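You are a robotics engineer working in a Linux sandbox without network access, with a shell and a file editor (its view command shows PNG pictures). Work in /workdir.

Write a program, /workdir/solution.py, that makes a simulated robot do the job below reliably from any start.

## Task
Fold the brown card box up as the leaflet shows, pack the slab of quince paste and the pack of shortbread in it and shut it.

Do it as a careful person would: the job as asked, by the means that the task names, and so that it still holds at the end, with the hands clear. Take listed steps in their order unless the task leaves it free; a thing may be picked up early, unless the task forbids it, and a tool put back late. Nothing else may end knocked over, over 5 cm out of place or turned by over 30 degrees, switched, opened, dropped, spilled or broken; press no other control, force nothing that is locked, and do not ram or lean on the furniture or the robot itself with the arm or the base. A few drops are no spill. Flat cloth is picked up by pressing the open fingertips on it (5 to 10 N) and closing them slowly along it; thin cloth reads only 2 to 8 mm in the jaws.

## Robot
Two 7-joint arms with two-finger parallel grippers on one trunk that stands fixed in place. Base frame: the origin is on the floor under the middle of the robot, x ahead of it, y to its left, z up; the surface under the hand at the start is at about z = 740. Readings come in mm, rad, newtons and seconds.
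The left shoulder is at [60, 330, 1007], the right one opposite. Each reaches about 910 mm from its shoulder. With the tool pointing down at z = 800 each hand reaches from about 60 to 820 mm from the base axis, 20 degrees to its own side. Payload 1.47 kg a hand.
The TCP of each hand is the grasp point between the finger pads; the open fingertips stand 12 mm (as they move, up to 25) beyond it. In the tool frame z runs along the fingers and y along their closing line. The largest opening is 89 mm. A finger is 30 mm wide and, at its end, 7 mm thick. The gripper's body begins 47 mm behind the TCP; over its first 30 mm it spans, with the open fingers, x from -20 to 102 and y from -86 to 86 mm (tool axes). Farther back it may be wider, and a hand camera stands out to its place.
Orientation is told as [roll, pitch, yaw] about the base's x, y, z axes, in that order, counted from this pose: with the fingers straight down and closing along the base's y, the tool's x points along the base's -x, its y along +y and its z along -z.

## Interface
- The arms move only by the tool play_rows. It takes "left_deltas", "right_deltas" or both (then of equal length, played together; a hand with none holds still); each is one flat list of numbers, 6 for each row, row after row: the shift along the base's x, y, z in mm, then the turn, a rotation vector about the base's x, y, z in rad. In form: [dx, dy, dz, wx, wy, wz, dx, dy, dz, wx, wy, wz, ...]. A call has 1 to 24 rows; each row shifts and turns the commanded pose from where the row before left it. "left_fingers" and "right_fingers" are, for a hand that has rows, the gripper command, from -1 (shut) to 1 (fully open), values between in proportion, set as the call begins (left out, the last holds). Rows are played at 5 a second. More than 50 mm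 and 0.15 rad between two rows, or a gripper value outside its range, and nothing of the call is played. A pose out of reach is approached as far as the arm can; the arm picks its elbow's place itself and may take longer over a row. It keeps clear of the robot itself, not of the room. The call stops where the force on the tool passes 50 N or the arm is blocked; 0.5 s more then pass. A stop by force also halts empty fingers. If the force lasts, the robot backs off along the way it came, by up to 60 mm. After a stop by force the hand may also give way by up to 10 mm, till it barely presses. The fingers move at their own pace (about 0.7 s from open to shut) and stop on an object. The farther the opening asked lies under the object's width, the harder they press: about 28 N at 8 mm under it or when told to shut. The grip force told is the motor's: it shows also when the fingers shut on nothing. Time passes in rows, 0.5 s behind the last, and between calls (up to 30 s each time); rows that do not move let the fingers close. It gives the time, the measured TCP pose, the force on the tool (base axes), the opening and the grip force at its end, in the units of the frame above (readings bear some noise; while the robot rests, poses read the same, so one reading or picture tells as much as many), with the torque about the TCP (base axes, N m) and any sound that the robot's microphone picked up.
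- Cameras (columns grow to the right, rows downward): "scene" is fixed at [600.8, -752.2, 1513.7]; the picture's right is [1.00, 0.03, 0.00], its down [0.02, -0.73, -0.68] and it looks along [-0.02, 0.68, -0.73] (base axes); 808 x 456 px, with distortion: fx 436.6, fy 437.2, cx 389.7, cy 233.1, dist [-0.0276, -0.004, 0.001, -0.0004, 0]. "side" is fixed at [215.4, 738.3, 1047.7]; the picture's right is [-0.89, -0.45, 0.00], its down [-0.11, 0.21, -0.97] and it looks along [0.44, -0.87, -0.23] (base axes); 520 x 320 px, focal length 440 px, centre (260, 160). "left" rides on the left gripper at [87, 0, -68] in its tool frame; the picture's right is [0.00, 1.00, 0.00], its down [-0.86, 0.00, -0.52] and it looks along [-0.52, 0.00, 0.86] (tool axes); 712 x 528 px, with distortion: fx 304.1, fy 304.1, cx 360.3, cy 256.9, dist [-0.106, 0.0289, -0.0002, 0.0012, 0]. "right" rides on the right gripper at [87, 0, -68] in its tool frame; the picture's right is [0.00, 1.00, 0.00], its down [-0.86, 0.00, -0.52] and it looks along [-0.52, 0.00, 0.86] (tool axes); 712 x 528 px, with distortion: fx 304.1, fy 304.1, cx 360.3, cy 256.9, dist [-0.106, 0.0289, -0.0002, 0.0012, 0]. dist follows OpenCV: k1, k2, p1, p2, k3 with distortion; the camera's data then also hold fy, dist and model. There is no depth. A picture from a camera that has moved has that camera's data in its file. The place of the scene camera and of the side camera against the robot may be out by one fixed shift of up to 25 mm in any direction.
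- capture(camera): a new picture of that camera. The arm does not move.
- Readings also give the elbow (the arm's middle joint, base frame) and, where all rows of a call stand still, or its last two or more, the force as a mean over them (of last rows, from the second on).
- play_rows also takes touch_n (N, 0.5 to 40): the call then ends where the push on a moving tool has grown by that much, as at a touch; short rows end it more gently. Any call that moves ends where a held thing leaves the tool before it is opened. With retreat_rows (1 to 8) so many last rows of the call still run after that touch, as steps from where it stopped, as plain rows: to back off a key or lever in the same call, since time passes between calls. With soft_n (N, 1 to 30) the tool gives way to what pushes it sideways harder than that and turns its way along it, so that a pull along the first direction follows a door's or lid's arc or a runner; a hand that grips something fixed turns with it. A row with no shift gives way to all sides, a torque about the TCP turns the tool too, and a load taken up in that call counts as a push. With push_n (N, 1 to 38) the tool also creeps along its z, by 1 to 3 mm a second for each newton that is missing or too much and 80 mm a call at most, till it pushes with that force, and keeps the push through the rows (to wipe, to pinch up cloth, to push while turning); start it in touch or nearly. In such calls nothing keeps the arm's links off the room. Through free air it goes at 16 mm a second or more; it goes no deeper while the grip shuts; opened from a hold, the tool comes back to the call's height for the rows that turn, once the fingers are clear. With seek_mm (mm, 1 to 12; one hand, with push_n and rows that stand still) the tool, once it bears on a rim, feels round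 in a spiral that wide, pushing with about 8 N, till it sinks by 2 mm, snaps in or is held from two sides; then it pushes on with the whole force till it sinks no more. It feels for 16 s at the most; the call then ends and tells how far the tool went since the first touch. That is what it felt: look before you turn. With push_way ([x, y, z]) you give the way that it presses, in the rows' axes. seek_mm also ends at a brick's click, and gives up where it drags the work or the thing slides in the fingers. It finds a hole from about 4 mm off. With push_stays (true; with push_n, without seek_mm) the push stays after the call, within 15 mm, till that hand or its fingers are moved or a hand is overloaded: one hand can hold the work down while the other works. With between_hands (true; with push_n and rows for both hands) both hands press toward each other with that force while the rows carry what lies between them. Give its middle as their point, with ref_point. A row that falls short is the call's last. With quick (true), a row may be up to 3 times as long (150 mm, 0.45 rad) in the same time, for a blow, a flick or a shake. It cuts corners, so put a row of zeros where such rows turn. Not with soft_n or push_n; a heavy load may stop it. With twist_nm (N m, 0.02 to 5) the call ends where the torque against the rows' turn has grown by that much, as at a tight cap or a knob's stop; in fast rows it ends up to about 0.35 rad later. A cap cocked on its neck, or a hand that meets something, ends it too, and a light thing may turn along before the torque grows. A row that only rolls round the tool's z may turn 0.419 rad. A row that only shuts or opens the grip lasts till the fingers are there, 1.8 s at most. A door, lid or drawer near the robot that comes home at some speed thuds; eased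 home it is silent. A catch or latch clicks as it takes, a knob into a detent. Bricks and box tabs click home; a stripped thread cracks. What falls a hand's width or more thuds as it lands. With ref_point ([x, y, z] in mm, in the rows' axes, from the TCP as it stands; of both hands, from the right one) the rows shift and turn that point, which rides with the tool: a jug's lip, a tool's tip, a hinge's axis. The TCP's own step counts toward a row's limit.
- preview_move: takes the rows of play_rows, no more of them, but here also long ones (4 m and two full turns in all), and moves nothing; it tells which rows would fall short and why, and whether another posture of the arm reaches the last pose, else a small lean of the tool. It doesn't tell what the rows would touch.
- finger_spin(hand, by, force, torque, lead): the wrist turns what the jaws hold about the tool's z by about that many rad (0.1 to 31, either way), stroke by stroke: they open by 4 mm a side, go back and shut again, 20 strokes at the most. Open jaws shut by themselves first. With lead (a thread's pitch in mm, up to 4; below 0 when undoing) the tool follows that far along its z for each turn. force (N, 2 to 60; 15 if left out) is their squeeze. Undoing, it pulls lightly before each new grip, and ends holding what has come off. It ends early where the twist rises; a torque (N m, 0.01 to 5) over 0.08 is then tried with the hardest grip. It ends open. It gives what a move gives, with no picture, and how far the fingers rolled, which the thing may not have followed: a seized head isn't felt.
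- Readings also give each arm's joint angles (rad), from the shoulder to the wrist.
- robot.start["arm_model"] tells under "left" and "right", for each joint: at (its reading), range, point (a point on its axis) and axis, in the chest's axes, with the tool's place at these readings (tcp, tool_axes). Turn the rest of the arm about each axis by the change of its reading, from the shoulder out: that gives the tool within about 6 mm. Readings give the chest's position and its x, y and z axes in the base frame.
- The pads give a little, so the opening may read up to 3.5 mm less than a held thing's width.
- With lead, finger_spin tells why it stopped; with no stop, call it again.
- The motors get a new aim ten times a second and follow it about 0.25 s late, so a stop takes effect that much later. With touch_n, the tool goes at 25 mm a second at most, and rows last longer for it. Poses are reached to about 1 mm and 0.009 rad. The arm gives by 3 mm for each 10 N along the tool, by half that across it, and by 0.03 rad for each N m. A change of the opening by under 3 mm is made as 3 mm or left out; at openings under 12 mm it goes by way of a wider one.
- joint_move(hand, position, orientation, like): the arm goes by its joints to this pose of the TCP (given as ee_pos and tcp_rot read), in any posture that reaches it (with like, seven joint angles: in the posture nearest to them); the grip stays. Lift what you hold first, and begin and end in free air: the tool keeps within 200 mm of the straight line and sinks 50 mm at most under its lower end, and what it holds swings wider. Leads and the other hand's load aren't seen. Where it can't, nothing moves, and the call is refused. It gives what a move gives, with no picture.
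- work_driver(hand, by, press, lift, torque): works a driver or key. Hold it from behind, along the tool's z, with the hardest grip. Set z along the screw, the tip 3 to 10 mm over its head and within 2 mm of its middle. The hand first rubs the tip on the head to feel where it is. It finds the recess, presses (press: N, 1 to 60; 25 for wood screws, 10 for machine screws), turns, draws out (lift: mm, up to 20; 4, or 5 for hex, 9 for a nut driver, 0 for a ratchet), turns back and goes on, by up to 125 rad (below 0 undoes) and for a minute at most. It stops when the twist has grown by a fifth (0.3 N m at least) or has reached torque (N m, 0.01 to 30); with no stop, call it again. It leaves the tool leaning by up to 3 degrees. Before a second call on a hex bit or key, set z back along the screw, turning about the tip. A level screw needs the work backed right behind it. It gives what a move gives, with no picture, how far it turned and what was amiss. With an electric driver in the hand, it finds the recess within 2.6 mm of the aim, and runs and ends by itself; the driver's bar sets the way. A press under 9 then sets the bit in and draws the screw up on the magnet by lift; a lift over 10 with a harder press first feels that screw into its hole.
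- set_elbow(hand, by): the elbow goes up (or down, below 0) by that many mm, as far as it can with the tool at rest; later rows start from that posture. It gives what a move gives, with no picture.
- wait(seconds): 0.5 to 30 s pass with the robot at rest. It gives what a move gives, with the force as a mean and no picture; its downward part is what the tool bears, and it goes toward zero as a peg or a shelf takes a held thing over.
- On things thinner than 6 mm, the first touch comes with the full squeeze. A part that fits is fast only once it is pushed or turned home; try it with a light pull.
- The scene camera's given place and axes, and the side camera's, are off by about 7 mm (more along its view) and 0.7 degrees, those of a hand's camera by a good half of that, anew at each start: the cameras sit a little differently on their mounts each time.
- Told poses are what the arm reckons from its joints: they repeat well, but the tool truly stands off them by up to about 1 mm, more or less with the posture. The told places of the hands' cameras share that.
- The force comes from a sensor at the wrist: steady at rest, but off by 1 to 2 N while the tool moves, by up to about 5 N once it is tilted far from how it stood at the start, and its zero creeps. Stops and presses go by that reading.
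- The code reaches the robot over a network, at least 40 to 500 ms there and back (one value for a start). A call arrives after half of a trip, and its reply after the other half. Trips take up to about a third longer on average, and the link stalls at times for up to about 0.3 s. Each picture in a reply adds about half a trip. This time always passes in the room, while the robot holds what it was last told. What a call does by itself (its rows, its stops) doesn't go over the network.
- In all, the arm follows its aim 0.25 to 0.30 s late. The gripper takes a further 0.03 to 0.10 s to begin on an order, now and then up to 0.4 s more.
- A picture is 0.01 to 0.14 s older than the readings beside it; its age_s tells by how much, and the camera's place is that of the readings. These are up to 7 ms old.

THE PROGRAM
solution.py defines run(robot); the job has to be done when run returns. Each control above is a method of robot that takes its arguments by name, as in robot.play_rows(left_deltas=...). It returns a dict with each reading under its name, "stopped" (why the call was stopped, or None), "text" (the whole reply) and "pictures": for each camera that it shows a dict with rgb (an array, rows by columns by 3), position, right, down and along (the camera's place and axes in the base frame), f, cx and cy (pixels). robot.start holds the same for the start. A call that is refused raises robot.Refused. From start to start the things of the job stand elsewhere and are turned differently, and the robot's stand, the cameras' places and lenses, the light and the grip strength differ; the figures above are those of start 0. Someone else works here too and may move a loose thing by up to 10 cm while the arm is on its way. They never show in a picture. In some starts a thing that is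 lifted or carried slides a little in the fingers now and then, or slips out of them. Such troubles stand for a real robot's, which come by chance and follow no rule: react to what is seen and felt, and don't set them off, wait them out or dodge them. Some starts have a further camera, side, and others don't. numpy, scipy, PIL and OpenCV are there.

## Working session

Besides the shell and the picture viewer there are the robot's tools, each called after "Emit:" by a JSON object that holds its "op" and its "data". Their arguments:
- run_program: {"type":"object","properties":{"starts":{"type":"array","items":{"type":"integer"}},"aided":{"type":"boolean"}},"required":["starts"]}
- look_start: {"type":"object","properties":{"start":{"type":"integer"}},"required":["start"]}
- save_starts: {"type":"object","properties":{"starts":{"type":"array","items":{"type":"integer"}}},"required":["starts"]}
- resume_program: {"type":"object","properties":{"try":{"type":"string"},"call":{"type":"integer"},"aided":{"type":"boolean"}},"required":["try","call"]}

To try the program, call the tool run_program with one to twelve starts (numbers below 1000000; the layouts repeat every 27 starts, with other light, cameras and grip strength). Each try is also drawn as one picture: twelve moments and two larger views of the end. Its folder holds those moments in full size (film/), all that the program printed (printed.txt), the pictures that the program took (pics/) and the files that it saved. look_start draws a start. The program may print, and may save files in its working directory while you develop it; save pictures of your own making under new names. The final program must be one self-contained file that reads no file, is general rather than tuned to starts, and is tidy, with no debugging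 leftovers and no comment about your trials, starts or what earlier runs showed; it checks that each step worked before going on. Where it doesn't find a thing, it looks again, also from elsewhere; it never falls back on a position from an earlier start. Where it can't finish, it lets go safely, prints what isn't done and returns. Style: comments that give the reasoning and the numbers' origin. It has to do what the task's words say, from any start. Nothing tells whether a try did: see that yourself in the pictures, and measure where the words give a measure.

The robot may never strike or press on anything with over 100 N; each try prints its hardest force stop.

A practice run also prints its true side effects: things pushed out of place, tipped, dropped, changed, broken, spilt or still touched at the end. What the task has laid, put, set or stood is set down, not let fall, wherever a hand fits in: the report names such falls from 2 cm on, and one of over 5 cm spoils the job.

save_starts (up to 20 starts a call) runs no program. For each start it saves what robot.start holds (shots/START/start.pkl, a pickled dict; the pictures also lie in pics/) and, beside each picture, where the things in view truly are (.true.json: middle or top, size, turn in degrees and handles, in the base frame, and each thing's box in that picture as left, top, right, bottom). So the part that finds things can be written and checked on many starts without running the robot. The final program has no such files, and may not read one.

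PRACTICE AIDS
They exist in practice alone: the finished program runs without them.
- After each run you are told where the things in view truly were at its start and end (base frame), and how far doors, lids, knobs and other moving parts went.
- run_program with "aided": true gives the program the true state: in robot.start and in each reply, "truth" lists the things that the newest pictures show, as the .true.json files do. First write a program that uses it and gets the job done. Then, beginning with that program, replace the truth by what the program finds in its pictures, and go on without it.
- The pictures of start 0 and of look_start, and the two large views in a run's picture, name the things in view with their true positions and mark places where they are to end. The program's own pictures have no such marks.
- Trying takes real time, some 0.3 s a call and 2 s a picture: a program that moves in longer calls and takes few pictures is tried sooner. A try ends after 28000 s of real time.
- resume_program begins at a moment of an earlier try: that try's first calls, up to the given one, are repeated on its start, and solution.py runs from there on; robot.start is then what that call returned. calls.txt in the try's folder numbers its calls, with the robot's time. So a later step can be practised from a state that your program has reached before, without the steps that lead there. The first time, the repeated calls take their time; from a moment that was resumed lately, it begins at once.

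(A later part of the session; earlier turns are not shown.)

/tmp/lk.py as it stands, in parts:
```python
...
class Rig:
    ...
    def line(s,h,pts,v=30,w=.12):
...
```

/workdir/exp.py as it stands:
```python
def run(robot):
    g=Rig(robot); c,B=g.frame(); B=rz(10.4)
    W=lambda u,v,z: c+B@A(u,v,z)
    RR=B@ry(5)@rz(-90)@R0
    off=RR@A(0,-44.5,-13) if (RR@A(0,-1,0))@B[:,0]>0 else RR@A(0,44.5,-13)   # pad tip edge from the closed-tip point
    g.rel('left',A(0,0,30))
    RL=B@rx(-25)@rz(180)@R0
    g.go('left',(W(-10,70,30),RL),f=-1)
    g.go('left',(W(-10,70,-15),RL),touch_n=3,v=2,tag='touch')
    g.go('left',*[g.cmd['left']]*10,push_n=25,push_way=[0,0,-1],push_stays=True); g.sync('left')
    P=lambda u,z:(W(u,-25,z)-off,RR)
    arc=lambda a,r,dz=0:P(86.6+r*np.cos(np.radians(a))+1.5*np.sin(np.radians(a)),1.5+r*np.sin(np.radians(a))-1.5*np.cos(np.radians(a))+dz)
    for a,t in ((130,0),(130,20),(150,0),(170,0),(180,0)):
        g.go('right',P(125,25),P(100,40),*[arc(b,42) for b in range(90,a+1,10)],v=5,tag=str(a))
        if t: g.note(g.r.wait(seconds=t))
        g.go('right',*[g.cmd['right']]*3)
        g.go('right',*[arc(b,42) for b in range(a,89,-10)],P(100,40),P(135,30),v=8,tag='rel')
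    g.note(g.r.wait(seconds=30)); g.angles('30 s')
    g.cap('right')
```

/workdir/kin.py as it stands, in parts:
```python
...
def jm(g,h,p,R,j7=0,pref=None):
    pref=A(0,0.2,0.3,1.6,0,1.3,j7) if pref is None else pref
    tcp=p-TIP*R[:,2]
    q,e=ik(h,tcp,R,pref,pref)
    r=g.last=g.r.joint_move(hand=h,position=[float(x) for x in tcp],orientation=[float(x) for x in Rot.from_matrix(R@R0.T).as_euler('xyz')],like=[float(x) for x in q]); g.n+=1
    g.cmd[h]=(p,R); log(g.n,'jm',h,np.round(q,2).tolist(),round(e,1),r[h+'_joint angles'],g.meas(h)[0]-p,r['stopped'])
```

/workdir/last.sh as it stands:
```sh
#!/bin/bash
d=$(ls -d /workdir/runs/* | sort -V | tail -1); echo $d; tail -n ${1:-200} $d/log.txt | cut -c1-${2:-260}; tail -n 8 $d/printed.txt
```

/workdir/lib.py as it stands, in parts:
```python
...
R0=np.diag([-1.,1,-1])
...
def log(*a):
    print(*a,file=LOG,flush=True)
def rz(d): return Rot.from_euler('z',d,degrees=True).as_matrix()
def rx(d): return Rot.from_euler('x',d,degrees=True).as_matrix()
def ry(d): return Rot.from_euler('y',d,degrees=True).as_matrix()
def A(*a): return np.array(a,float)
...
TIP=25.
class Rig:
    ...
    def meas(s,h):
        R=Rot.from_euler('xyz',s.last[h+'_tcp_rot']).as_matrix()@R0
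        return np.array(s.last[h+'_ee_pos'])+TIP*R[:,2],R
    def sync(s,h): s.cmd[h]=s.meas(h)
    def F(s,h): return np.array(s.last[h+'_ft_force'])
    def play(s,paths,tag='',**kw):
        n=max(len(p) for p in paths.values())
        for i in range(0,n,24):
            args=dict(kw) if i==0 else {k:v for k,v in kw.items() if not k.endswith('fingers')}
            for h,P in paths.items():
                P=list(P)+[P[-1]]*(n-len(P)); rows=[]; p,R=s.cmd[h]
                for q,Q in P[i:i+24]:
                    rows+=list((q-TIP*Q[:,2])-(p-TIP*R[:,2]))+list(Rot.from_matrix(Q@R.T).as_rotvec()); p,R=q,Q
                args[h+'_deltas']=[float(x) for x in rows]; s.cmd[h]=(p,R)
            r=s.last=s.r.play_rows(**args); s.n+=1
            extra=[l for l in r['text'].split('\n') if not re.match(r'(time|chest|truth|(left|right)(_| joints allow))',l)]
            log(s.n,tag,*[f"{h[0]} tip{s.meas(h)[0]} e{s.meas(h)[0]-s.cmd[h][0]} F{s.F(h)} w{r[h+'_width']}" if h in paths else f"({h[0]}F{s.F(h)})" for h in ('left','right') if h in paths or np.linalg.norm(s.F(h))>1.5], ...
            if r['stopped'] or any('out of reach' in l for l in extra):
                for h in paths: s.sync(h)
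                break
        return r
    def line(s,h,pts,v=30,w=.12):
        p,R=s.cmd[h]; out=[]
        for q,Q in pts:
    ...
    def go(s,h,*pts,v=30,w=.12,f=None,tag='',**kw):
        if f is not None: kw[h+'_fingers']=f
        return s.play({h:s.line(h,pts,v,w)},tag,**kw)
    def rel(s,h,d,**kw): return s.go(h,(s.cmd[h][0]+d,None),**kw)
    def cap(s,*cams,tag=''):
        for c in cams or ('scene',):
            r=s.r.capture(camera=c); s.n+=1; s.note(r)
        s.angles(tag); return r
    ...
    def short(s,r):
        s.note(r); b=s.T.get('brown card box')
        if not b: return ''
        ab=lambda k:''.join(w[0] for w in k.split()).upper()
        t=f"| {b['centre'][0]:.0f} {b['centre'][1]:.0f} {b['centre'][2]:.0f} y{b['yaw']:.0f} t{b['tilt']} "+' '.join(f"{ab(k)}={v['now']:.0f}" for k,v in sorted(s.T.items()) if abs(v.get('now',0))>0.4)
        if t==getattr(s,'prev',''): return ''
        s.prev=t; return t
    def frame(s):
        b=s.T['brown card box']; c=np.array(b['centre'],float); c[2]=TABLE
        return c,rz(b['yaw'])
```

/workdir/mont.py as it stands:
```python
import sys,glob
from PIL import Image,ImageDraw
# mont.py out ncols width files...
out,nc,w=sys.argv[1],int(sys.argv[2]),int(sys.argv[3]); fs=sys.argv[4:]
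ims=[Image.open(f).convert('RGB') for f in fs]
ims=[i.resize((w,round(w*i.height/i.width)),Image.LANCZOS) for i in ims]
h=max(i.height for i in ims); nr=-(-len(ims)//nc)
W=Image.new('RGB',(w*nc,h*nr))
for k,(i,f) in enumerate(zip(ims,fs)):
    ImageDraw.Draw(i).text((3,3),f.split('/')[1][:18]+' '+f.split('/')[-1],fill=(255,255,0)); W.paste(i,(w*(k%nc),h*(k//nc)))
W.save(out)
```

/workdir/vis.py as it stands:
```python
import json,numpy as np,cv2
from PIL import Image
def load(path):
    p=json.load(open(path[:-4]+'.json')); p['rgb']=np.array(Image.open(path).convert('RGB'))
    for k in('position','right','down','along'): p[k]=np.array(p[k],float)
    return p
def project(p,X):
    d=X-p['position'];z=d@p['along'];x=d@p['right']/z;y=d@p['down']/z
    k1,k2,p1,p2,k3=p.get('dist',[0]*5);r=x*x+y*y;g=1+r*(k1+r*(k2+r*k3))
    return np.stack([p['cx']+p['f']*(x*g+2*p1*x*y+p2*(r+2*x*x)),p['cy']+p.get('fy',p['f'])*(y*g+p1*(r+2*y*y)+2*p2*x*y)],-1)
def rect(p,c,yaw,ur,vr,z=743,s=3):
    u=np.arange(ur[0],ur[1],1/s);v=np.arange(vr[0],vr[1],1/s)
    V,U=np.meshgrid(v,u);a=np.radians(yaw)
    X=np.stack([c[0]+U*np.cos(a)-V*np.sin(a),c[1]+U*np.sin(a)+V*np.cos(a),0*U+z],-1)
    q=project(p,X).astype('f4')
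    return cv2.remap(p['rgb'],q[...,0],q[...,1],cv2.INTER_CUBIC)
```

Emit:
{"op": "resume_program", "data": {"try": "010_start9", "call": 43, "aided": true}}

```text
start 9: the program ran to its end; ended at 234 s after 24 calls; force stops 1, the hardest at 50 N; side effects: treat box is still touched; picture: runs/011_start9/film.png
truly, at the start (base frame, mm): brown card box middle [517.0, -196.0, 741.0], turned 12.0 degrees; slab of quince paste middle [549.0, -515.0, 748.0], turned 104.0 degrees; brown card box inside top [516.0, -195.0, 743.0], turned 12.0 degrees; pack of shortbread middle [706.0, 264.0, 748.0], turned -105.0 degrees; brown card box lid middle [469.0, 22.0, 741.0], turned to 0.0 degrees (shut 90.0, open 0.0); brown card box lid flap middle [447.0, 124.0, 741.0], turned to 0.0 degrees (shut 90.0, open 0.0); brown card box left lid wing middle [368.0, 3.0, 741.0], turned to 0.0 degrees (shut 90.0, open 0.0); brown card box right lid wing middle [570.0, 47.0, 741.0], turned to 0.0 degrees (shut 90.0, open 0.0); brown card box back wall middle [492.0, -85.0, 741.0], turned to -0.0 degrees (shut 90.0, open 0.0); brown card box left front ear middle [429.0, -331.0, 741.0], turned to -0.0 degrees (shut 90.0, open 0.0); brown card box inner wall middle [554.0, -368.0, 741.0], turned to -0.0 degrees (shut 90.0, open 0.0); brown card box wall top middle [547.0, -338.0, 741.0], turned to -0.0 degrees (shut 90.0, open 0.0); brown card box left back ear middle [381.0, -110.0, 741.0], turned to 0.0 degrees (shut 90.0, open 0.0); brown card box right back ear middle [604.0, -62.0, 741.0], turned to 0.0 degrees (shut 90.0, open 0.0); brown card box front wall middle [541.0, -308.0, 741.0], turned to -0.0 degrees (shut 90.0, open 0.0); brown card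 box left side middle [405.0, -221.0, 741.0], turned to -0.0 degrees (shut 90.0, open 0.0)
truly, at the end (base frame, mm): brown card box middle [494.0, -224.0, 741.0], turned 3.0 degrees; slab of quince paste middle [549.0, -515.0, 748.0], turned 104.0 degrees; brown card box inside top [494.0, -223.0, 743.0], turned 3.0 degrees; pack of shortbread middle [706.0, 264.0, 748.0], turned -105.0 degrees; brown card box right side middle [584.0, -219.0, 769.0], turned to 81.2 degrees (shut 90.0, open 0.0); brown card box back wall middle [487.0, -110.0, 741.0], turned to 0.0 degrees (shut 90.0, open 0.0); brown card box right back ear middle [579.0, -107.0, 769.0], turned to -1.3 degrees (shut 90.0, open 0.0); brown card box right front ear middle [591.0, -332.0, 769.0], turned to -1.2 degrees (shut 90.0, open 0.0); brown card box left back ear middle [374.0, -118.0, 742.0], turned to 0.7 degrees (shut 90.0, open 0.0); brown card box lid middle [481.0, -2.0, 741.0], turned to -0.0 degrees (shut 90.0, open 0.0); brown card box left side middle [380.0, -231.0, 742.0], turned to 0.2 degrees (shut 90.0, open 0.0); brown card box right lid wing middle [584.0, 8.0, 742.0], turned to 0.1 degrees (shut 90.0, open 0.0); brown card box front wall middle [500.0, -339.0, 742.0], turned to 0.0 degrees (shut 90.0, open 0.0); brown card box left lid wing middle [378.0, -4.0, 742.0], turned to 0.0 degrees (shut 90.0, open 0.0); brown card box wall top middle [502.0, -369.0, 742.0], turned to -0.0 degrees (shut 90.0, open 0.0); leaflet middle [829.0, -196.0, 873.0], turned -99.0 degrees
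truly, parts that move: brown card box lid turns from 90 (shut) to 0 (open) degrees: 0 at the start, -0.4 to 0 on the way, -0 at the end; brown card box lid flap turns from 90 (shut) to 0 (open) degrees: 0 at the start, 0 to 0 on the way, 0 at the end; brown card box left lid wing turns from 90 (shut) to 0 (open) degrees: 0 at the start, 0 to 0 on the way, 0 at the end; brown card box right lid wing turns from 90 (shut) to 0 (open) degrees: 0 at the start, 0 to 0.1 on the way, 0.1 at the end; brown card box back wall turns from 90 (shut) to 0 (open) degrees: -0 at the start, -0 to 0.5 on the way, 0 at the end; brown card box left front ear turns from 90 (shut) to 0 (open) degrees: -0 at the start, -0 to 0.4 on the way, 0.4 at the end; brown card box inner wall turns from 90 (shut) to 0 (open) degrees: -0 at the start, -0.1 to -0 on the way, -0.1 at the end; brown card box wall top turns from 90 (shut) to 0 (open) degrees: -0 at the start, -0.1 to -0 on the way, -0 at the end
```

```bash
cd /workdir; ./last.sh
```

```text
/workdir/runs/011_start9
1  l tip[ 484.3 -141.4  744.5] e[ -1.3   9.2 -20.2] F[ 0.2 -0.1  0.6] w88.8 STOP row 1 (left hand): the held thing left the tool; the commanded pose i | 518 -204 741 y10 t0 LBE=1 RS=69
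2  l tip[ 486.6 -152.5  775.5] e[ -8.9 -15.6   5.5] F[ -1.  -23.    3.7] w0.0 (rF[ 1.3 23.4 -3.5])  | 510 -208 741 y11 t0 LBE=1 RS=68
3 touch l tip[ 487.1 -152.5  772.6] e[ -8.4 -15.5  47.6] F[ 0.6 -0.2  0.7] w0.0 STOP row 4 (left hand): the force on the tool changed by as much as was as 
4  l tip[ 490.5 -155.3  742.2] e[  3.5  -2.8 -30.3] F[-5.5  5.7 23.5] w0.0  | 514 -211 741 y11 t0 LBE=1 RS=68
5 130 (lF[-6.2  1.3 23.9]) r tip[ 537.3 -212.2  768.8] e[-0.2 13.7  3.3] F[ 4.5 -0.7  5.4] w88.8  | 512 -215 741 y10 t0 FW=0 LBE=1 RS=114
6  (lF[-6.   1.1 23.8]) r tip[ 537.1 -212.2  768.8] e[-0.4 13.7  3.3] F[ 4.7 -0.7  5.3] w88.8  
7 rel (lF[16.   3.1 21.7]) r tip[ 598.4 -193.   762.4] e[-12.2  19.5   1.5] F[-27.8  -5.2  13.4] w88.8  | 525 -209 741 y10 t0 FW=1 LBE=1 RS=68
8 130 (lF[ 2.   4.6 25.9]) r tip[ 539.6 -210.9  770.4] e[ 2.  14.9  4.9] F[8.2 1.5 4.4] w88.8  | 523 -211 741 y10 t0 FW=1 LBE=1 RS=123
9  (lF[ 0.6  3.9 26.1]) r tip[ 538.4 -211.6  770.2] e[ 0.8 14.2  4.7] F[6.  0.6 5. ] w88.8  | 521 -211 741 y10 t0 FW=1 LBE=1 RS=123
10 rel (lF[17.7  4.5 21.5]) r tip[ 597.3 -194.2  759.6] e[-13.3  18.3  -1.3] F[-29.   -7.3  10.7] w88.8  | 527 -208 741 y10 t0 FW=1 LBE=1 RS=73
11 150 (lF[-0.7  4.7 26.1]) r tip[ 534.4 -210.9  765.5] e[ 6.5 16.7 10.8] F[13.1  3.1 12.7] w88.8  | 521 -211 741 y10 t0 LBE=1 RS=131
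12  (lF[-0.9  4.6 26.1]) r tip[ 534.1 -211.   765.1] e[ 6.2 16.6 10.4] F[12.8  2.8 12.6] w89.2  | 521 -212 741 y10 t0 LBE=1 RS=131
13 rel (lF[18.7  3.6 21.4]) r tip[ 597.4 -195.2  760. ] e[-13.2  17.3  -1. ] F[-30.   -7.2  10.8] w88.8  | 527 -208 741 y10 t0 FW=1 LBE=1 RS=76
14 170 (lF[-0.1  4.2 26. ]) r tip[ 535.  -211.1  765.1] e[ 7.1 16.5 10.4] F[13.5  3.3 12.3] w88.8  | 521 -212 741 y9 t0 LBE=1 RS=130
15 170 (lF[-2.3  4.5 26.7]) r tip[ 533.8 -212.6  756. ] e[11.3 16.  14.8] F[18.5  2.6 16.1] w89.9  | 520 -212 741 y9 t0 LBE=1 RBE=-9 RFE=-9 RS=140
16  (lF[-2.   3.6 25.1]) r tip[ 532.4 -212.7  754.6] e[ 9.9 15.9 13.4] F[16.3  2.2 15.9] w89.9  | 518 -213 741 y9 t0 FW=0 LBE=1 RBE=-14 RFE=-14 RS=141
17 rel (lF[21.3 11.  22.3]) r tip[ 593.  -203.2  750.6] e[-17.6   9.3 -10.3] F[-27.6 -12.5  -3.3] w88.8  | 530 -204 741 y8 t0 LBE=1 RBE=-1 RFE=-1 RS=81
18 180 (lF[-1.4 -0.6  3.3]) r tip[ 577.  -204.2  763.2] e[49.1 23.4  8.5] F[0.6 0.6 0.2] w88.8 stops so far: 1, the hardest at 50 N STOP row 9 (left hand): the force on the tool passed its limit at 50 N (th | 525 -210 741 y8 t0 LBE=1 RBE=-1 RFE=-1 RS=81
19  (lF[0.8 0.  2.9]) r tip[ 577.2 -203.8  763.6] e[0.2 0.4 0.4] F[-0.1 -0.2  0. ] w88.8 stops so far: 1, the hardest at 50 N  
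20 rel (lF[-0.6  0.   3.6]) r tip[ 603.8 -213.1  763. ] e[0.1 0.6 0.1] F[-0.1  1.   0. ] w88.8 stops so far: 1, the hardest at 50 N  | 494 -224 741 y3 t0 LBE=1 RBE=-1 RFE=-1 RS=81
21 rel (lF[-0.6 -0.1  3.7]) r tip[ 610.6 -211.4  761.6] e[0.  1.  0.7] F[ 0.1  0.5 -0.1] w88.8 stops so far: 1, the hardest at 50 N  
   ANG 30 s [494.0, -224.0, 741.0] 3.0 0 {'right side': 81.2, 'left back ear': 0.7, 'right front ear': -1.2, 'right back ear': -1.3}
   ANG  [494.0, -224.0, 741.0] 3.0 0 {'right side': 81.2, 'left back ear': 0.7, 'right front ear': -1.2, 'right back ear': -1.3}
```

```bash
cd /workdir
for gl in osmesa egl; do MUJOCO_GL=$gl timeout 60 python3 -c "
import mujoco
m=mujoco.MjModel.from_xml_string('<mujoco><worldbody><geom size=\"1\"/></worldbody></mujoco>');d=mujoco.MjData(m)
r=mujoco.Renderer(m,100,100);mujoco.mj_forward(m,d);r.update_scene(d);print(r.render().shape)" 2>&1 | tail -1; done
python3 - <<'E'
import json,glob
for f in glob.glob('/workdir/shots/*/pics/*.true.json'):
    for t in json.load(open(f))['things']:
        if 'leaf' in t['name']: print(f,t)
E
```

```text
AttributeError: 'NoneType' object has no attribute 'glGetError'
AttributeError: 'NoneType' object has no attribute 'eglQueryString'
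```

```bash
cd /workdir; python3 - <<'E'
s=open('lib.py').read()
s=s.replace("""            if r['stopped'] or any('out of reach' in l for l in extra):
                for h in paths: s.sync(h)
""","""            if r['stopped'] or any('out of reach' in l for l in extra):
                for h in paths: s.sync(h)
                if r['stopped'] and 'held thing left' in r['stopped']:
                    k=i+int(re.search(r'row (\\d+)',r['stopped']).group(1))-1
                    return s.play({h:list(P)[min(k,len(P)-1):] for h,P in paths.items()},tag+'+',**kw)
""")
s+='''
def tipz(w): return np.sqrt(55**2-(w/2-9)**2)-29.7
def cs(a): return np.cos(np.radians(a)),np.sin(np.radians(a))
def hold(g,h,p,R,n=25,f=-1,w=0):
    o=R[:,2]*(TIP-tipz(w))
    g.go(h,(p+o+A(0,0,70),R),f=f); g.go(h,(p+o+A(0,0,8),R),v=15)
    g.go(h,(p+o+A(0,0,-12),R),touch_n=3,v=2,tag='touch')
    g.go(h,*[g.cmd[h]]*8,push_n=n,push_way=[0,0,-1],push_stays=True); g.sync(h)
def wait(g,t,tag=''):
    r=g.last=g.r.wait(seconds=t); g.n+=1; log(g.n,'wait',t,tag,g.F('left'),g.F('right'),g.short(r))
'''
open('lib.py','w').write(s)
E
cat > exp.py <<'E'
def run(robot):
    g=Rig(robot); c,B=g.frame()
    W=lambda u,v,z: c+B@A(u,v,z)
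    g.go('right',(A(560,-330,1060),R0))
    g.go('left',(A(500,-60,1060),R0))
    g.cap('right','left')
    hold(g,'left',W(-10,70,3),B@rx(-30)@R0,30)
    RR=B@ry(5)@rz(90)@R0
    off=RR@A(0,44.5,-12.7)
    assert off@B[:,0]>0
    P=lambda u,z:(W(u,-25,z)-off,RR)
    arc=lambda a,r,dz=0:P(86.6+r*cs(a)[0]+1.5*cs(a)[1],1.5+r*cs(a)[1]-1.5*cs(a)[0]+dz)
    jm(g,'right',*P(150,100),2)
    c,B=g.frame(); B=rz(12)
    g.go('right',P(150,8),v=15);g.go('right',P(150,-8),touch_n=3,v=1,tag='touch'); g.rel('right',A(0,0,.5)); 
    g.rel('right',B@A(-20,0,0),touch_n=3,v=1,tag='edge')
    p0=g.cmd['right'][0]+B@A(-3,0,0)
    g.go('right',(p0,None),(p0+B@A(-2,0,4),None),(p0+B@A(-4,0,12),None),(p0+B@A(-7,0,20),None),v=2,tag='lift')
    g.go('right',P(150,20),P(150,1),v=10)
    g.go('right',*[arc(a,54,-8) for a in range(10,46,5)],P(110,32),P(100,40),v=5,tag='75')
    for a,t in ((100,0),(100,0),(100,0),(100,10),(100,30),(100,60),(115,0),(115,30),(130,0),(130,30)):
        g.go('right',P(125,25),P(100,40),*[arc(b,42) for b in range(90,a+1,5)],v=8,tag=str(a))
        while t>0: wait(g,min(t,30)); t-=30
        g.go('right',*[arc(b,42) for b in range(a,89,-10)],P(100,40),P(135,30),v=8,tag='rel')
    wait(g,30)
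    g.cap('scene')
E
cat lib.py kin.py exp.py > solution.py
```

```text
(no output)
```

Emit:
{"op": "run_program", "data": {"starts": [9], "aided": true}}

```text
start 9: the program crashed; ended at 13 s after 8 calls; force stops 0; side effects: treat box is still touched; picture: runs/012_start9/film.png
truly, at the start (base frame, mm): brown card box middle [517.0, -196.0, 741.0], turned 12.0 degrees; slab of quince paste middle [549.0, -515.0, 748.0], turned 104.0 degrees; brown card box inside top [516.0, -195.0, 743.0], turned 12.0 degrees; pack of shortbread middle [706.0, 264.0, 748.0], turned -105.0 degrees; brown card box lid middle [469.0, 22.0, 741.0], turned to 0.0 degrees (shut 90.0, open 0.0); brown card box lid flap middle [447.0, 124.0, 741.0], turned to 0.0 degrees (shut 90.0, open 0.0); brown card box left lid wing middle [368.0, 3.0, 741.0], turned to 0.0 degrees (shut 90.0, open 0.0); brown card box right lid wing middle [570.0, 47.0, 741.0], turned to 0.0 degrees (shut 90.0, open 0.0); brown card box back wall middle [492.0, -85.0, 741.0], turned to -0.0 degrees (shut 90.0, open 0.0); brown card box left front ear middle [429.0, -331.0, 741.0], turned to -0.0 degrees (shut 90.0, open 0.0); brown card box inner wall middle [554.0, -368.0, 741.0], turned to -0.0 degrees (shut 90.0, open 0.0); brown card box wall top middle [547.0, -338.0, 741.0], turned to -0.0 degrees (shut 90.0, open 0.0); brown card box left back ear middle [381.0, -110.0, 741.0], turned to 0.0 degrees (shut 90.0, open 0.0); brown card box right back ear middle [604.0, -62.0, 741.0], turned to 0.0 degrees (shut 90.0, open 0.0); brown card box front wall middle [541.0, -308.0, 741.0], turned to -0.0 degrees (shut 90.0, open 0.0); brown card box left side middle [405.0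, -221.0, 741.0], turned to -0.0 degrees (shut 90.0, open 0.0)
truly, at the end (base frame, mm): brown card box middle [519.0, -199.0, 741.0], turned 12.0 degrees; slab of quince paste middle [549.0, -515.0, 748.0], turned 104.0 degrees; brown card box inside top [518.0, -198.0, 743.0], turned 12.0 degrees; pack of shortbread middle [706.0, 264.0, 748.0], turned -105.0 degrees; brown card box back wall middle [495.0, -88.0, 742.0], turned to 0.2 degrees (shut 90.0, open 0.0); brown card box left back ear middle [384.0, -113.0, 741.0], turned to 0.1 degrees (shut 90.0, open 0.0); brown card box right back ear middle [607.0, -65.0, 741.0], turned to 0.1 degrees (shut 90.0, open 0.0); brown card box left side middle [407.0, -223.0, 741.0], turned to 0.1 degrees (shut 90.0, open 0.0); brown card box lid middle [472.0, 19.0, 742.0], turned to -0.2 degrees (shut 90.0, open 0.0); brown card box right side middle [630.0, -175.0, 742.0], turned to 0.1 degrees (shut 90.0, open 0.0); brown card box left lid wing middle [370.0, 1.0, 742.0], turned to -0.0 degrees (shut 90.0, open 0.0); brown card box right lid wing middle [573.0, 44.0, 742.0], turned to -0.0 degrees (shut 90.0, open 0.0); brown card box front wall middle [543.0, -311.0, 742.0], turned to 0.2 degrees (shut 90.0, open 0.0); brown card box left front ear middle [431.0, -333.0, 742.0], turned to -0.0 degrees (shut 90.0, open 0.0); brown card box wall top middle [549.0, -341.0, 742.0], turned to -0.0 degrees (shut 90.0, open 0.0); brown card box right front ear middle [654.0, -286.0, 742.0], turned to -0.0 degrees (shut 90.0, open 0.0)
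truly, parts that move: brown card box lid turns from 90 (shut) to 0 (open) degrees: 0 at the start, -0.2 to 0 on the way, -0.2 at the end; brown card box lid flap turns from 90 (shut) to 0 (open) degrees: 0 at the start, 0 to 0 on the way, 0 at the end; brown card box left lid wing turns from 90 (shut) to 0 (open) degrees: 0 at the start, 0 to 0 on the way, -0 at the end; brown card box right lid wing turns from 90 (shut) to 0 (open) degrees: 0 at the start, 0 to 0 on the way, -0 at the end; brown card box back wall turns from 90 (shut) to 0 (open) degrees: -0 at the start, -0 to 0.2 on the way, 0.2 at the end; brown card box left front ear turns from 90 (shut) to 0 (open) degrees: -0 at the start, -0 to -0 on the way, -0 at the end; brown card box inner wall turns from 90 (shut) to 0 (open) degrees: -0 at the start, -0 to -0 on the way, -0 at the end; brown card box wall top turns from 90 (shut) to 0 (open) degrees: -0 at the start, -0 to -0 on the way, -0 at the end
Traceback (most recent call last):
  File "solution.py", line 124, in run
    assert off@B[:,0]>0
           ^^^^^^^^^^^^
AssertionError
```

```bash
cd /workdir; ./last.sh | sed 's/tip\[[^]]*\]//'
```

```text
/workdir/runs/012_start9
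1  r  e[-0.6 -1.   0.1] F[ 0.2  0.6 -0.5] w88.8  | 517 -196 741 y12 t0 
2  l  e[-0.2 -0.1 -0.2] F[0.2 0.2 0.3] w88.8  
   ANG  [517.0, -196.0, 741.0] 12.0 0 {}
5  l  e[-0.1  0.5  0. ] F[ 0.1 -0.1  0.5] w0.0  
6  l  e[ 0.1 -0.8  0.1] F[ 0.6 -0.6  0.1] w0.0  
7 touch l  e[ 0.5 -0.4 13.7] F[0.  0.1 0.6] w0.0 STOP row 5 (left hand): the force on the tool changed by as much as was as | 517 -197 741 y12 t0 
8  l  e[ 2.3 -2.7 -1.8] F[-7.8  8.  29.9] w0.0  | 519 -199 741 y12 t0 
  File "<frozen runpy>", line 203, in _run_module_as_main
  File "<frozen runpy>", line 88, in _run_code
  File "solution.py", line 124, in run
    assert off@B[:,0]>0
           ^^^^^^^^^^^^
AssertionError
```

```bash
cd /workdir; python3 - <<'E'
s=open('exp.py').read()
s=s.replace("A(0,44.5,-12.7)","A(0,-44.5,-12.7)")
i=s.index("    g.go('right',(A(560"); j=s.index("    RR=")
open('exp.py','w').write(s[:i]+s[j:])
E
cat lib.py kin.py exp.py > solution.py
```

```text
(no output)
```

Emit:
{"op": "resume_program", "data": {"try": "012_start9", "call": 8, "aided": true}}

```text
start 9: the program ran to its end; ended at 287 s after 36 calls; force stops 0; side effects: treat box is still touched; picture: runs/013_start9/film.png
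truly, at the start (base frame, mm): brown card box middle [517.0, -196.0, 741.0], turned 12.0 degrees; slab of quince paste middle [549.0, -515.0, 748.0], turned 104.0 degrees; brown card box inside top [516.0, -195.0, 743.0], turned 12.0 degrees; pack of shortbread middle [706.0, 264.0, 748.0], turned -105.0 degrees; brown card box lid middle [469.0, 22.0, 741.0], turned to 0.0 degrees (shut 90.0, open 0.0); brown card box lid flap middle [447.0, 124.0, 741.0], turned to 0.0 degrees (shut 90.0, open 0.0); brown card box left lid wing middle [368.0, 3.0, 741.0], turned to 0.0 degrees (shut 90.0, open 0.0); brown card box right lid wing middle [570.0, 47.0, 741.0], turned to 0.0 degrees (shut 90.0, open 0.0); brown card box back wall middle [492.0, -85.0, 741.0], turned to -0.0 degrees (shut 90.0, open 0.0); brown card box left front ear middle [429.0, -331.0, 741.0], turned to -0.0 degrees (shut 90.0, open 0.0); brown card box inner wall middle [554.0, -368.0, 741.0], turned to -0.0 degrees (shut 90.0, open 0.0); brown card box wall top middle [547.0, -338.0, 741.0], turned to -0.0 degrees (shut 90.0, open 0.0); brown card box left back ear middle [381.0, -110.0, 741.0], turned to 0.0 degrees (shut 90.0, open 0.0); brown card box right back ear middle [604.0, -62.0, 741.0], turned to 0.0 degrees (shut 90.0, open 0.0); brown card box front wall middle [541.0, -308.0, 741.0], turned to -0.0 degrees (shut 90.0, open 0.0); brown card box left side middle [405.0, -221.0, 741.0], turned to -0.0 degrees (shut 90.0, open 0.0)
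truly, at the end (base frame, mm): brown card box middle [519.0, -204.0, 741.0], turned 10.0 degrees; slab of quince paste middle [549.0, -515.0, 748.0], turned 104.0 degrees; brown card box inside top [518.0, -202.0, 743.0], turned 10.0 degrees; pack of shortbread middle [706.0, 264.0, 748.0], turned -105.0 degrees; brown card box right side middle [611.0, -187.0, 768.0], turned to 73.5 degrees (shut 90.0, open 0.0); brown card box back wall middle [498.0, -92.0, 742.0], turned to 0.3 degrees (shut 90.0, open 0.0); brown card box right front ear middle [631.0, -298.0, 768.0], turned to -0.0 degrees (shut 90.0, open 0.0); brown card box right back ear middle [591.0, -77.0, 768.0], turned to 0.1 degrees (shut 90.0, open 0.0); brown card box left back ear middle [386.0, -113.0, 742.0], turned to 0.3 degrees (shut 90.0, open 0.0); brown card box left side middle [406.0, -224.0, 742.0], turned to 0.2 degrees (shut 90.0, open 0.0); brown card box lid middle [479.0, 16.0, 742.0], turned to -0.3 degrees (shut 90.0, open 0.0); brown card box front wall middle [539.0, -317.0, 742.0], turned to 0.0 degrees (shut 90.0, open 0.0); brown card box wall top middle [544.0, -347.0, 742.0], turned to -0.0 degrees (shut 90.0, open 0.0); brown card box left lid wing middle [377.0, 1.0, 742.0], turned to -0.0 degrees (shut 90.0, open 0.0); brown card box right lid wing middle [580.0, 37.0, 742.0], turned to -0.0 degrees (shut 90.0, open 0.0); brown card box inner wall middle [550.0, -377.0, 742.0], turned to -0.0 degrees (shut 90.0, open 0.0)
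truly, parts that move: brown card box lid turns from 90 (shut) to 0 (open) degrees: 0 at the start, -0.4 to 0 on the way, -0.3 at the end; brown card box lid flap turns from 90 (shut) to 0 (open) degrees: 0 at the start, 0 to 0 on the way, 0 at the end; brown card box left lid wing turns from 90 (shut) to 0 (open) degrees: 0 at the start, 0 to 0 on the way, -0 at the end; brown card box right lid wing turns from 90 (shut) to 0 (open) degrees: 0 at the start, 0 to 0 on the way, -0 at the end; brown card box back wall turns from 90 (shut) to 0 (open) degrees: -0 at the start, -0 to 0.3 on the way, 0.3 at the end; brown card box left front ear turns from 90 (shut) to 0 (open) degrees: -0 at the start, -0 to -0 on the way, -0 at the end; brown card box inner wall turns from 90 (shut) to 0 (open) degrees: -0 at the start, -0 to -0 on the way, -0 at the end; brown card box wall top turns from 90 (shut) to 0 (open) degrees: -0 at the start, -0 to -0 on the way, -0 at the end
```

```bash
cd /workdir; ./last.sh | sed 's/tip\[[^]]*\]//'
```

```text
/workdir/runs/013_start9
1 jm right [-0.0, 0.57, 0.28, 1.59, -0.17, 1.1, 1.69] 0.0 [-0.003, 0.578, 0.283, 1.574, -0.169, 1.107, 1.686] [ 0.8 -0.6  1.1] None
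2  (lF[-6.3  6.5 28.9]) r  e[0.3 0.2 0.1] F[0.  0.7 0.2] w88.8  | 519 -200 741 y12 t0 
3 touch (lF[-6.3  6.  28.8]) r  e[1.3 0.2 7.8] F[-0.1  0.2  0.9] w88.8 STOP row 14 (right hand): the force on the tool changed by as much as was  | 520 -200 741 y12 t0 
4  (lF[-5.9  6.  28.6]) r  e[-0.7 -0.5 -0.1] F[0.1 0.7 2.1] w88.8  
5 edge (lF[-5.9  5.7 28.3]) r  e[ 9.5  1.2 -0.1] F[ 3.   0.5 -0.1] w88.8 STOP row 12 (right hand): the force on the tool changed by as much as was  
6 lift (lF[-6.   5.  29.6]) r  e[ 4.2 -1.2  0.9] F[ 9.3  0.1 -1.5] w89.2  | 519 -202 741 y11 t0 RS=23
7  (lF[-5.8  4.4 29.4]) r  e[-0.7  0.6 -0.4] F[0.6 0.1 0.9] w88.8  | 519 -202 741 y11 t0 RS=5
8 75 (lF[-5.2  3.5 28.9]) r  e[1.8 1.8 1.3] F[4.4 1.2 3. ] w89.2  | 519 -202 741 y11 t0 RS=72
9 100 (lF[-5.3  3.4 28.8]) r  e[-0.3  1.4 -1.3] F[ 3.6  1.8 -2. ] w88.8  | 518 -202 741 y11 t0 RS=96
10 rel (lF[-5.3  3.4 29.1]) r  e[-1.5  1.1 -0.7] F[ 0.4  0.3 -0.3] w88.8  | 518 -202 741 y11 t0 RS=47
11 100 (lF[-5.1  3.  28.7]) r  e[-0.4  0.9 -0.7] F[ 3.5  1.7 -2.3] w88.8  | 518 -203 741 y11 t0 RS=97
12 rel (lF[-4.7  2.9 28.7]) r  e[-1.8  1.7 -1. ] F[-0.2  0.2 -0.1] w88.8  | 518 -203 741 y11 t0 RS=50
13 100 (lF[-4.8  2.7 28.6]) r  e[-0.5  2.  -0.9] F[ 3.9  1.5 -2.1] w88.8  | 518 -203 741 y11 t0 RS=96
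14 rel (lF[-4.4  2.5 28.7]) r  e[-1.6  1.4 -0.6] F[-0.1  0.5  0.1] w88.8  | 518 -203 741 y11 t0 RS=52
15 100 (lF[-4.7  2.3 28.4]) r  e[-0.7  2.1 -0.2] F[ 3.2  1.3 -2. ] w88.8  | 518 -203 741 y11 t0 RS=97
16 wait 10  [-4.4  2.2 28.6] [ 2.8  0.9 -1.8] 
17 rel (lF[-4.4  1.9 28.2]) r  e[-2.2  2.  -0.1] F[-0.1  0.7 -0.4] w88.8  | 518 -203 741 y11 t0 RS=56
18 100 (lF[-4.1  2.  28.1]) r  e[-1.2  2.1  0.2] F[ 3.1  1.6 -1.8] w88.8  | 519 -203 741 y11 t0 RS=97
19 wait 30  [-3.7  0.6 29.3] [ 2.6  0.9 -1.1] | 518 -203 741 y11 t0 RS=97
20 rel (lF[-3.4  0.6 28.9]) r  e[-2.2  2.3 -0.1] F[0.1 0.7 0. ] w88.8  | 518 -203 741 y11 t0 RS=57
21 100 (lF[-3.7  0.9 29.4]) r  e[-0.9  3.1  0.6] F[ 3.3  1.2 -2. ] w88.8  | 518 -204 741 y11 t0 RS=96
22 wait 30  [-3.3  0.3 29.2] [ 2.6  0.5 -1.3] | 518 -204 741 y10 t0 RS=97
23 wait 30  [-3.1  0.1 28.9] [ 2.5  0.3 -1.1] 
24 rel (lF[-3.   0.  28.9]) r  e[-2.5  2.5 -0.3] F[0.4 0.6 0.5] w88.8  | 518 -204 741 y10 t0 RS=57
25 115 (lF[-2.9  0.1 28.9]) r  e[-1.   2.9  1.3] F[ 3.9  2.4 -1.3] w88.8  | 518 -204 741 y10 t0 RS=110
26 rel (lF[-2.8 -0.1 28.7]) r  e[-3.1  2.7  0.7] F[-0.3  0.9  0.2] w88.8  | 518 -204 741 y10 t0 RS=60
27 115 (lF[-2.7 -0.3 28.8]) r  e[-1.   3.5  1.7] F[2.9 1.5 0.1] w88.8  | 518 -204 741 y10 t0 RS=110
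28 wait 30  [-2.8 -0.2 28.6] [2.7 1.1 0.2] 
29 rel (lF[-2.8 -0.2 28.8]) r  e[-3.1  2.8  0.5] F[-0.1  0.8 -0.2] w88.8  | 518 -204 741 y10 t0 RS=64
30 130 (lF[-2.7 -0.3 28.9]) r  e[-2.8  3.5  2.2] F[1.9 1.2 2.5] w88.8  | 518 -204 741 y10 t0 RS=126
31 rel (lF[-2.5 -0.4 28.7]) r  e[-3.6  2.9  1.4] F[-0.3  0.5  0. ] w88.8  | 518 -204 741 y10 t0 RS=68
32 130 (lF[-2.5 -0.6 28.5]) r  e[-2.6  4.   3.4] F[2.1 1.6 2.7] w88.8  | 518 -204 741 y10 t0 RS=124
33 wait 30  [-2.1 -0.6 28.4] [1.8 1.3 2.6] | 518 -204 741 y10 t0 RS=125
34 rel (lF[-2.2 -0.7 28.1]) r  e[-3.6  3.6  1.4] F[ 0.3  0.3 -0.2] w88.8  | 518 -204 741 y10 t0 RS=74
35 wait 30  [-2.  -0.6 28.7] [0.2 0.2 0.2] | 519 -204 741 y10 t0 RS=74
   ANG  [519.0, -204.0, 741.0] 10.0 0 {'right side': 73.5}
```

```bash
cd /workdir; python3 - <<'E'
s=open('lib.py').read()
s=s.replace("""            if r['stopped'] or any(""","""            for h in paths:
                if not r['stopped'] and np.linalg.norm(s.F(h))<1.5:
                    p,R=s.cmd[h]; q,Q=s.meas(h)
                    s.cmd[h]=(p+.6*(q-p),Rot.from_rotvec(.6*Rot.from_matrix(Q@R.T).as_rotvec()).as_matrix()@R)
            if r['stopped'] or any(""")
open('lib.py','w').write(s)
E
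cat > exp.py <<'E'
def run(robot):
    g=Rig(robot); c,B=g.frame(); B=rz(10.4)
    W=lambda u,v,z: c+B@A(u,v,z)
    RR=B@ry(5)@rz(90)@R0
    off=RR@A(0,-44.5,-12.7)
    P=lambda u,z:(W(u,-25,z)-off,RR)
    arc=lambda a,r,dz=0:P(86.6+r*cs(a)[0]+1.5*cs(a)[1],1.5+r*cs(a)[1]-1.5*cs(a)[0]+dz)
    for a,t in ((150,12),(160,12),(170,12)):
        g.go('right',P(125,25),P(100,40),*[arc(b,42) for b in range(90,a+1,10)],v=8,tag=str(a))
        wait(g,t)
        g.go('right',*[arc(b,42) for b in range(a,89,-10)],P(100,40),P(135,30),v=8,tag='rel')
    wait(g,30)
    g.cap('scene')
E
cat lib.py kin.py exp.py > solution.py; tail -1 runs/013_start9/calls.txt
```

```text
44 286.7 s capture
```

Emit:
{"op": "resume_program", "data": {"try": "013_start9", "call": 43, "aided": true}}

```text
start 9: the program ran to its end; ended at 377 s after 11 calls; force stops 0; side effects: treat box is still touched; picture: runs/014_start9/film.png
truly, at the start (base frame, mm): brown card box middle [517.0, -196.0, 741.0], turned 12.0 degrees; slab of quince paste middle [549.0, -515.0, 748.0], turned 104.0 degrees; brown card box inside top [516.0, -195.0, 743.0], turned 12.0 degrees; pack of shortbread middle [706.0, 264.0, 748.0], turned -105.0 degrees; brown card box lid middle [469.0, 22.0, 741.0], turned to 0.0 degrees (shut 90.0, open 0.0); brown card box lid flap middle [447.0, 124.0, 741.0], turned to 0.0 degrees (shut 90.0, open 0.0); brown card box left lid wing middle [368.0, 3.0, 741.0], turned to 0.0 degrees (shut 90.0, open 0.0); brown card box right lid wing middle [570.0, 47.0, 741.0], turned to 0.0 degrees (shut 90.0, open 0.0); brown card box back wall middle [492.0, -85.0, 741.0], turned to -0.0 degrees (shut 90.0, open 0.0); brown card box left front ear middle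 [429.0, -331.0, 741.0], turned to -0.0 degrees (shut 90.0, open 0.0); brown card box inner wall middle [554.0, -368.0, 741.0], turned to -0.0 degrees (shut 90.0, open 0.0); brown card box wall top middle [547.0, -338.0, 741.0], turned to -0.0 degrees (shut 90.0, open 0.0); brown card box left back ear middle [381.0, -110.0, 741.0], turned to 0.0 degrees (shut 90.0, open 0.0); brown card box right back ear middle [604.0, -62.0, 741.0], turned to 0.0 degrees (shut 90.0, open 0.0); brown card box front wall middle [541.0, -308.0, 741.0], turned to -0.0 degrees (shut 90.0, open 0.0); brown card box left side middle [405.0, -221.0, 741.0], turned to -0.0 degrees (shut 90.0, open 0.0)
truly, at the end (base frame, mm): brown card box middle [518.0, -204.0, 741.0], turned 10.0 degrees; slab of quince paste middle [549.0, -515.0, 748.0], turned 104.0 degrees; brown card box inside top [518.0, -203.0, 743.0], turned 10.0 degrees; pack of shortbread middle [706.0, 264.0, 748.0], turned -105.0 degrees; brown card box right side middle [604.0, -189.0, 769.0], turned to 90.0 degrees (shut 90.0, open 0.0); brown card box back wall middle [499.0, -92.0, 742.0], turned to 0.3 degrees (shut 90.0, open 0.0); brown card box right front ear middle [634.0, -296.0, 769.0], turned to -22.9 degrees (shut 90.0, open 0.0); brown card box right back ear middle [596.0, -79.0, 769.0], turned to -22.8 degrees (shut 90.0, open 0.0); brown card box left back ear middle [387.0, -113.0, 742.0], turned to 0.3 degrees (shut 90.0, open 0.0); brown card box left side middle [406.0, -224.0, 742.0], turned to 0.3 degrees (shut 90.0, open 0.0); brown card box front wall middle [538.0, -317.0, 742.0], turned to -0.0 degrees (shut 90.0, open 0.0); brown card box lid middle [480.0, 16.0, 742.0], turned to -0.3 degrees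 (shut 90.0, open 0.0); brown card box wall top middle [544.0, -347.0, 742.0], turned to -0.0 degrees (shut 90.0, open 0.0); brown card box left lid wing middle [377.0, 1.0, 742.0], turned to -0.0 degrees (shut 90.0, open 0.0); brown card box inner wall middle [549.0, -377.0, 742.0], turned to -0.0 degrees (shut 90.0, open 0.0); brown card box right lid wing middle [581.0, 37.0, 742.0], turned to -0.0 degrees (shut 90.0, open 0.0)
truly, parts that move: brown card box lid turns from 90 (shut) to 0 (open) degrees: 0 at the start, -0.4 to 0 on the way, -0.3 at the end; brown card box lid flap turns from 90 (shut) to 0 (open) degrees: 0 at the start, 0 to 0 on the way, 0 at the end; brown card box left lid wing turns from 90 (shut) to 0 (open) degrees: 0 at the start, 0 to 0 on the way, -0 at the end; brown card box right lid wing turns from 90 (shut) to 0 (open) degrees: 0 at the start, 0 to 0 on the way, -0 at the end; brown card box back wall turns from 90 (shut) to 0 (open) degrees: -0 at the start, -0 to 0.3 on the way, 0.3 at the end; brown card box left front ear turns from 90 (shut) to 0 (open) degrees: -0 at the start, -0 to -0 on the way, -0 at the end; brown card box inner wall turns from 90 (shut) to 0 (open) degrees: -0 at the start, -0 to -0 on the way, -0 at the end; brown card box wall top turns from 90 (shut) to 0 (open) degrees: -0 at the start, -0 to -0 on the way, -0 at the end
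```

```bash
cd /workdir; ./last.sh | sed 's/tip\[[^]]*\]//'
```

```text
/workdir/runs/014_start9
1 150 (lF[-1.8 -0.8 28.4]) r  e[3.9 1.5 6.1] F[2.1 2.  7. ] w88.8  | 519 -204 741 y10 t0 RBE=-3 RFE=-3 RS=136
2 wait 12  [-1.7 -0.8 28.3] [1.8 1.5 6.4] | 519 -204 741 y10 t0 RBE=-6 RFE=-6 RS=138
3 rel (lF[-1.9 -0.7 28.4]) r  e[0.3 0.2 0.6] F[-0.1  0.7  0.1] w88.8  | 519 -204 741 y10 t0 RBE=-1 RFE=-1 RS=82
4 160 (lF[-1.7 -0.7 28.3]) r  e[7.2 1.9 8.5] F[ 4.9  1.3 10.2] w89.5  | 519 -204 741 y10 t0 RBE=-9 RFE=-9 RS=140
5 wait 12  [-1.8 -0.7 28. ] [3.9 1.2 8.4] | 518 -204 741 y10 t0 RBE=-23 RFE=-23 RS=145
6 rel (lF[-2.2 -0.4 28.5]) r  e[ 0.3  0.6 -0.2] F[-0.1  0.4 -0.4] w88.8  | 518 -204 741 y10 t0 RBE=-10 RFE=-10 RS=86
7 170 (lF[-2.7  0.2 30.1]) r  e[ 9.3  2.2 10.9] F[ 6.4  2.9 12.2] w89.9  | 518 -204 741 y10 t0 RBE=-22 RFE=-22 RS=145
8 wait 12  [-2.6 -0.1 29.8] [4.  2.3 9. ] | 518 -204 741 y10 t0 RBE=-47 RFE=-47 RS=152
9 rel (lF[-2.8  0.1 29.8]) r  e[ 0.8  0.1 -0. ] F[0.1 0.4 0. ] w88.8  | 518 -204 741 y10 t0 RBE=-23 RFE=-23 RS=90
10 wait 30  [-2.3 -0.3 29.6] [-0.1  0.6  0.1] 
   ANG  [518.0, -204.0, 741.0] 10.0 0 {'right side': 90.0, 'right front ear': -22.9, 'right back ear': -22.8}
```

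```bash
cd /workdir
python3 -c "
from vis import *
import glob
ims=[]
for s in range(27):
    im=rect(load(f'shots/{s}/pics/000_scene.png'),[0,0],0,(300,1050),(-750,650),z=741,s=.27)
    for x in range(300,1050,100): cv2.line(im,(0,int((x-300)*.27)),(378,int((x-300)*.27)),(0,0,255),1)
    cv2.line(im,(202,0),(202,300),(255,0,0),1); cv2.putText(im,str(s),(3,20),0,.7,(255,255,255),2)
    ims.append(im)
ims+=[0*im]*3
Image.fromarray(np.vstack([np.hstack(ims[i:i+5]) for i in range(0,30,5)])).save('pics/m.png')
"
```

```text
(no output)
```

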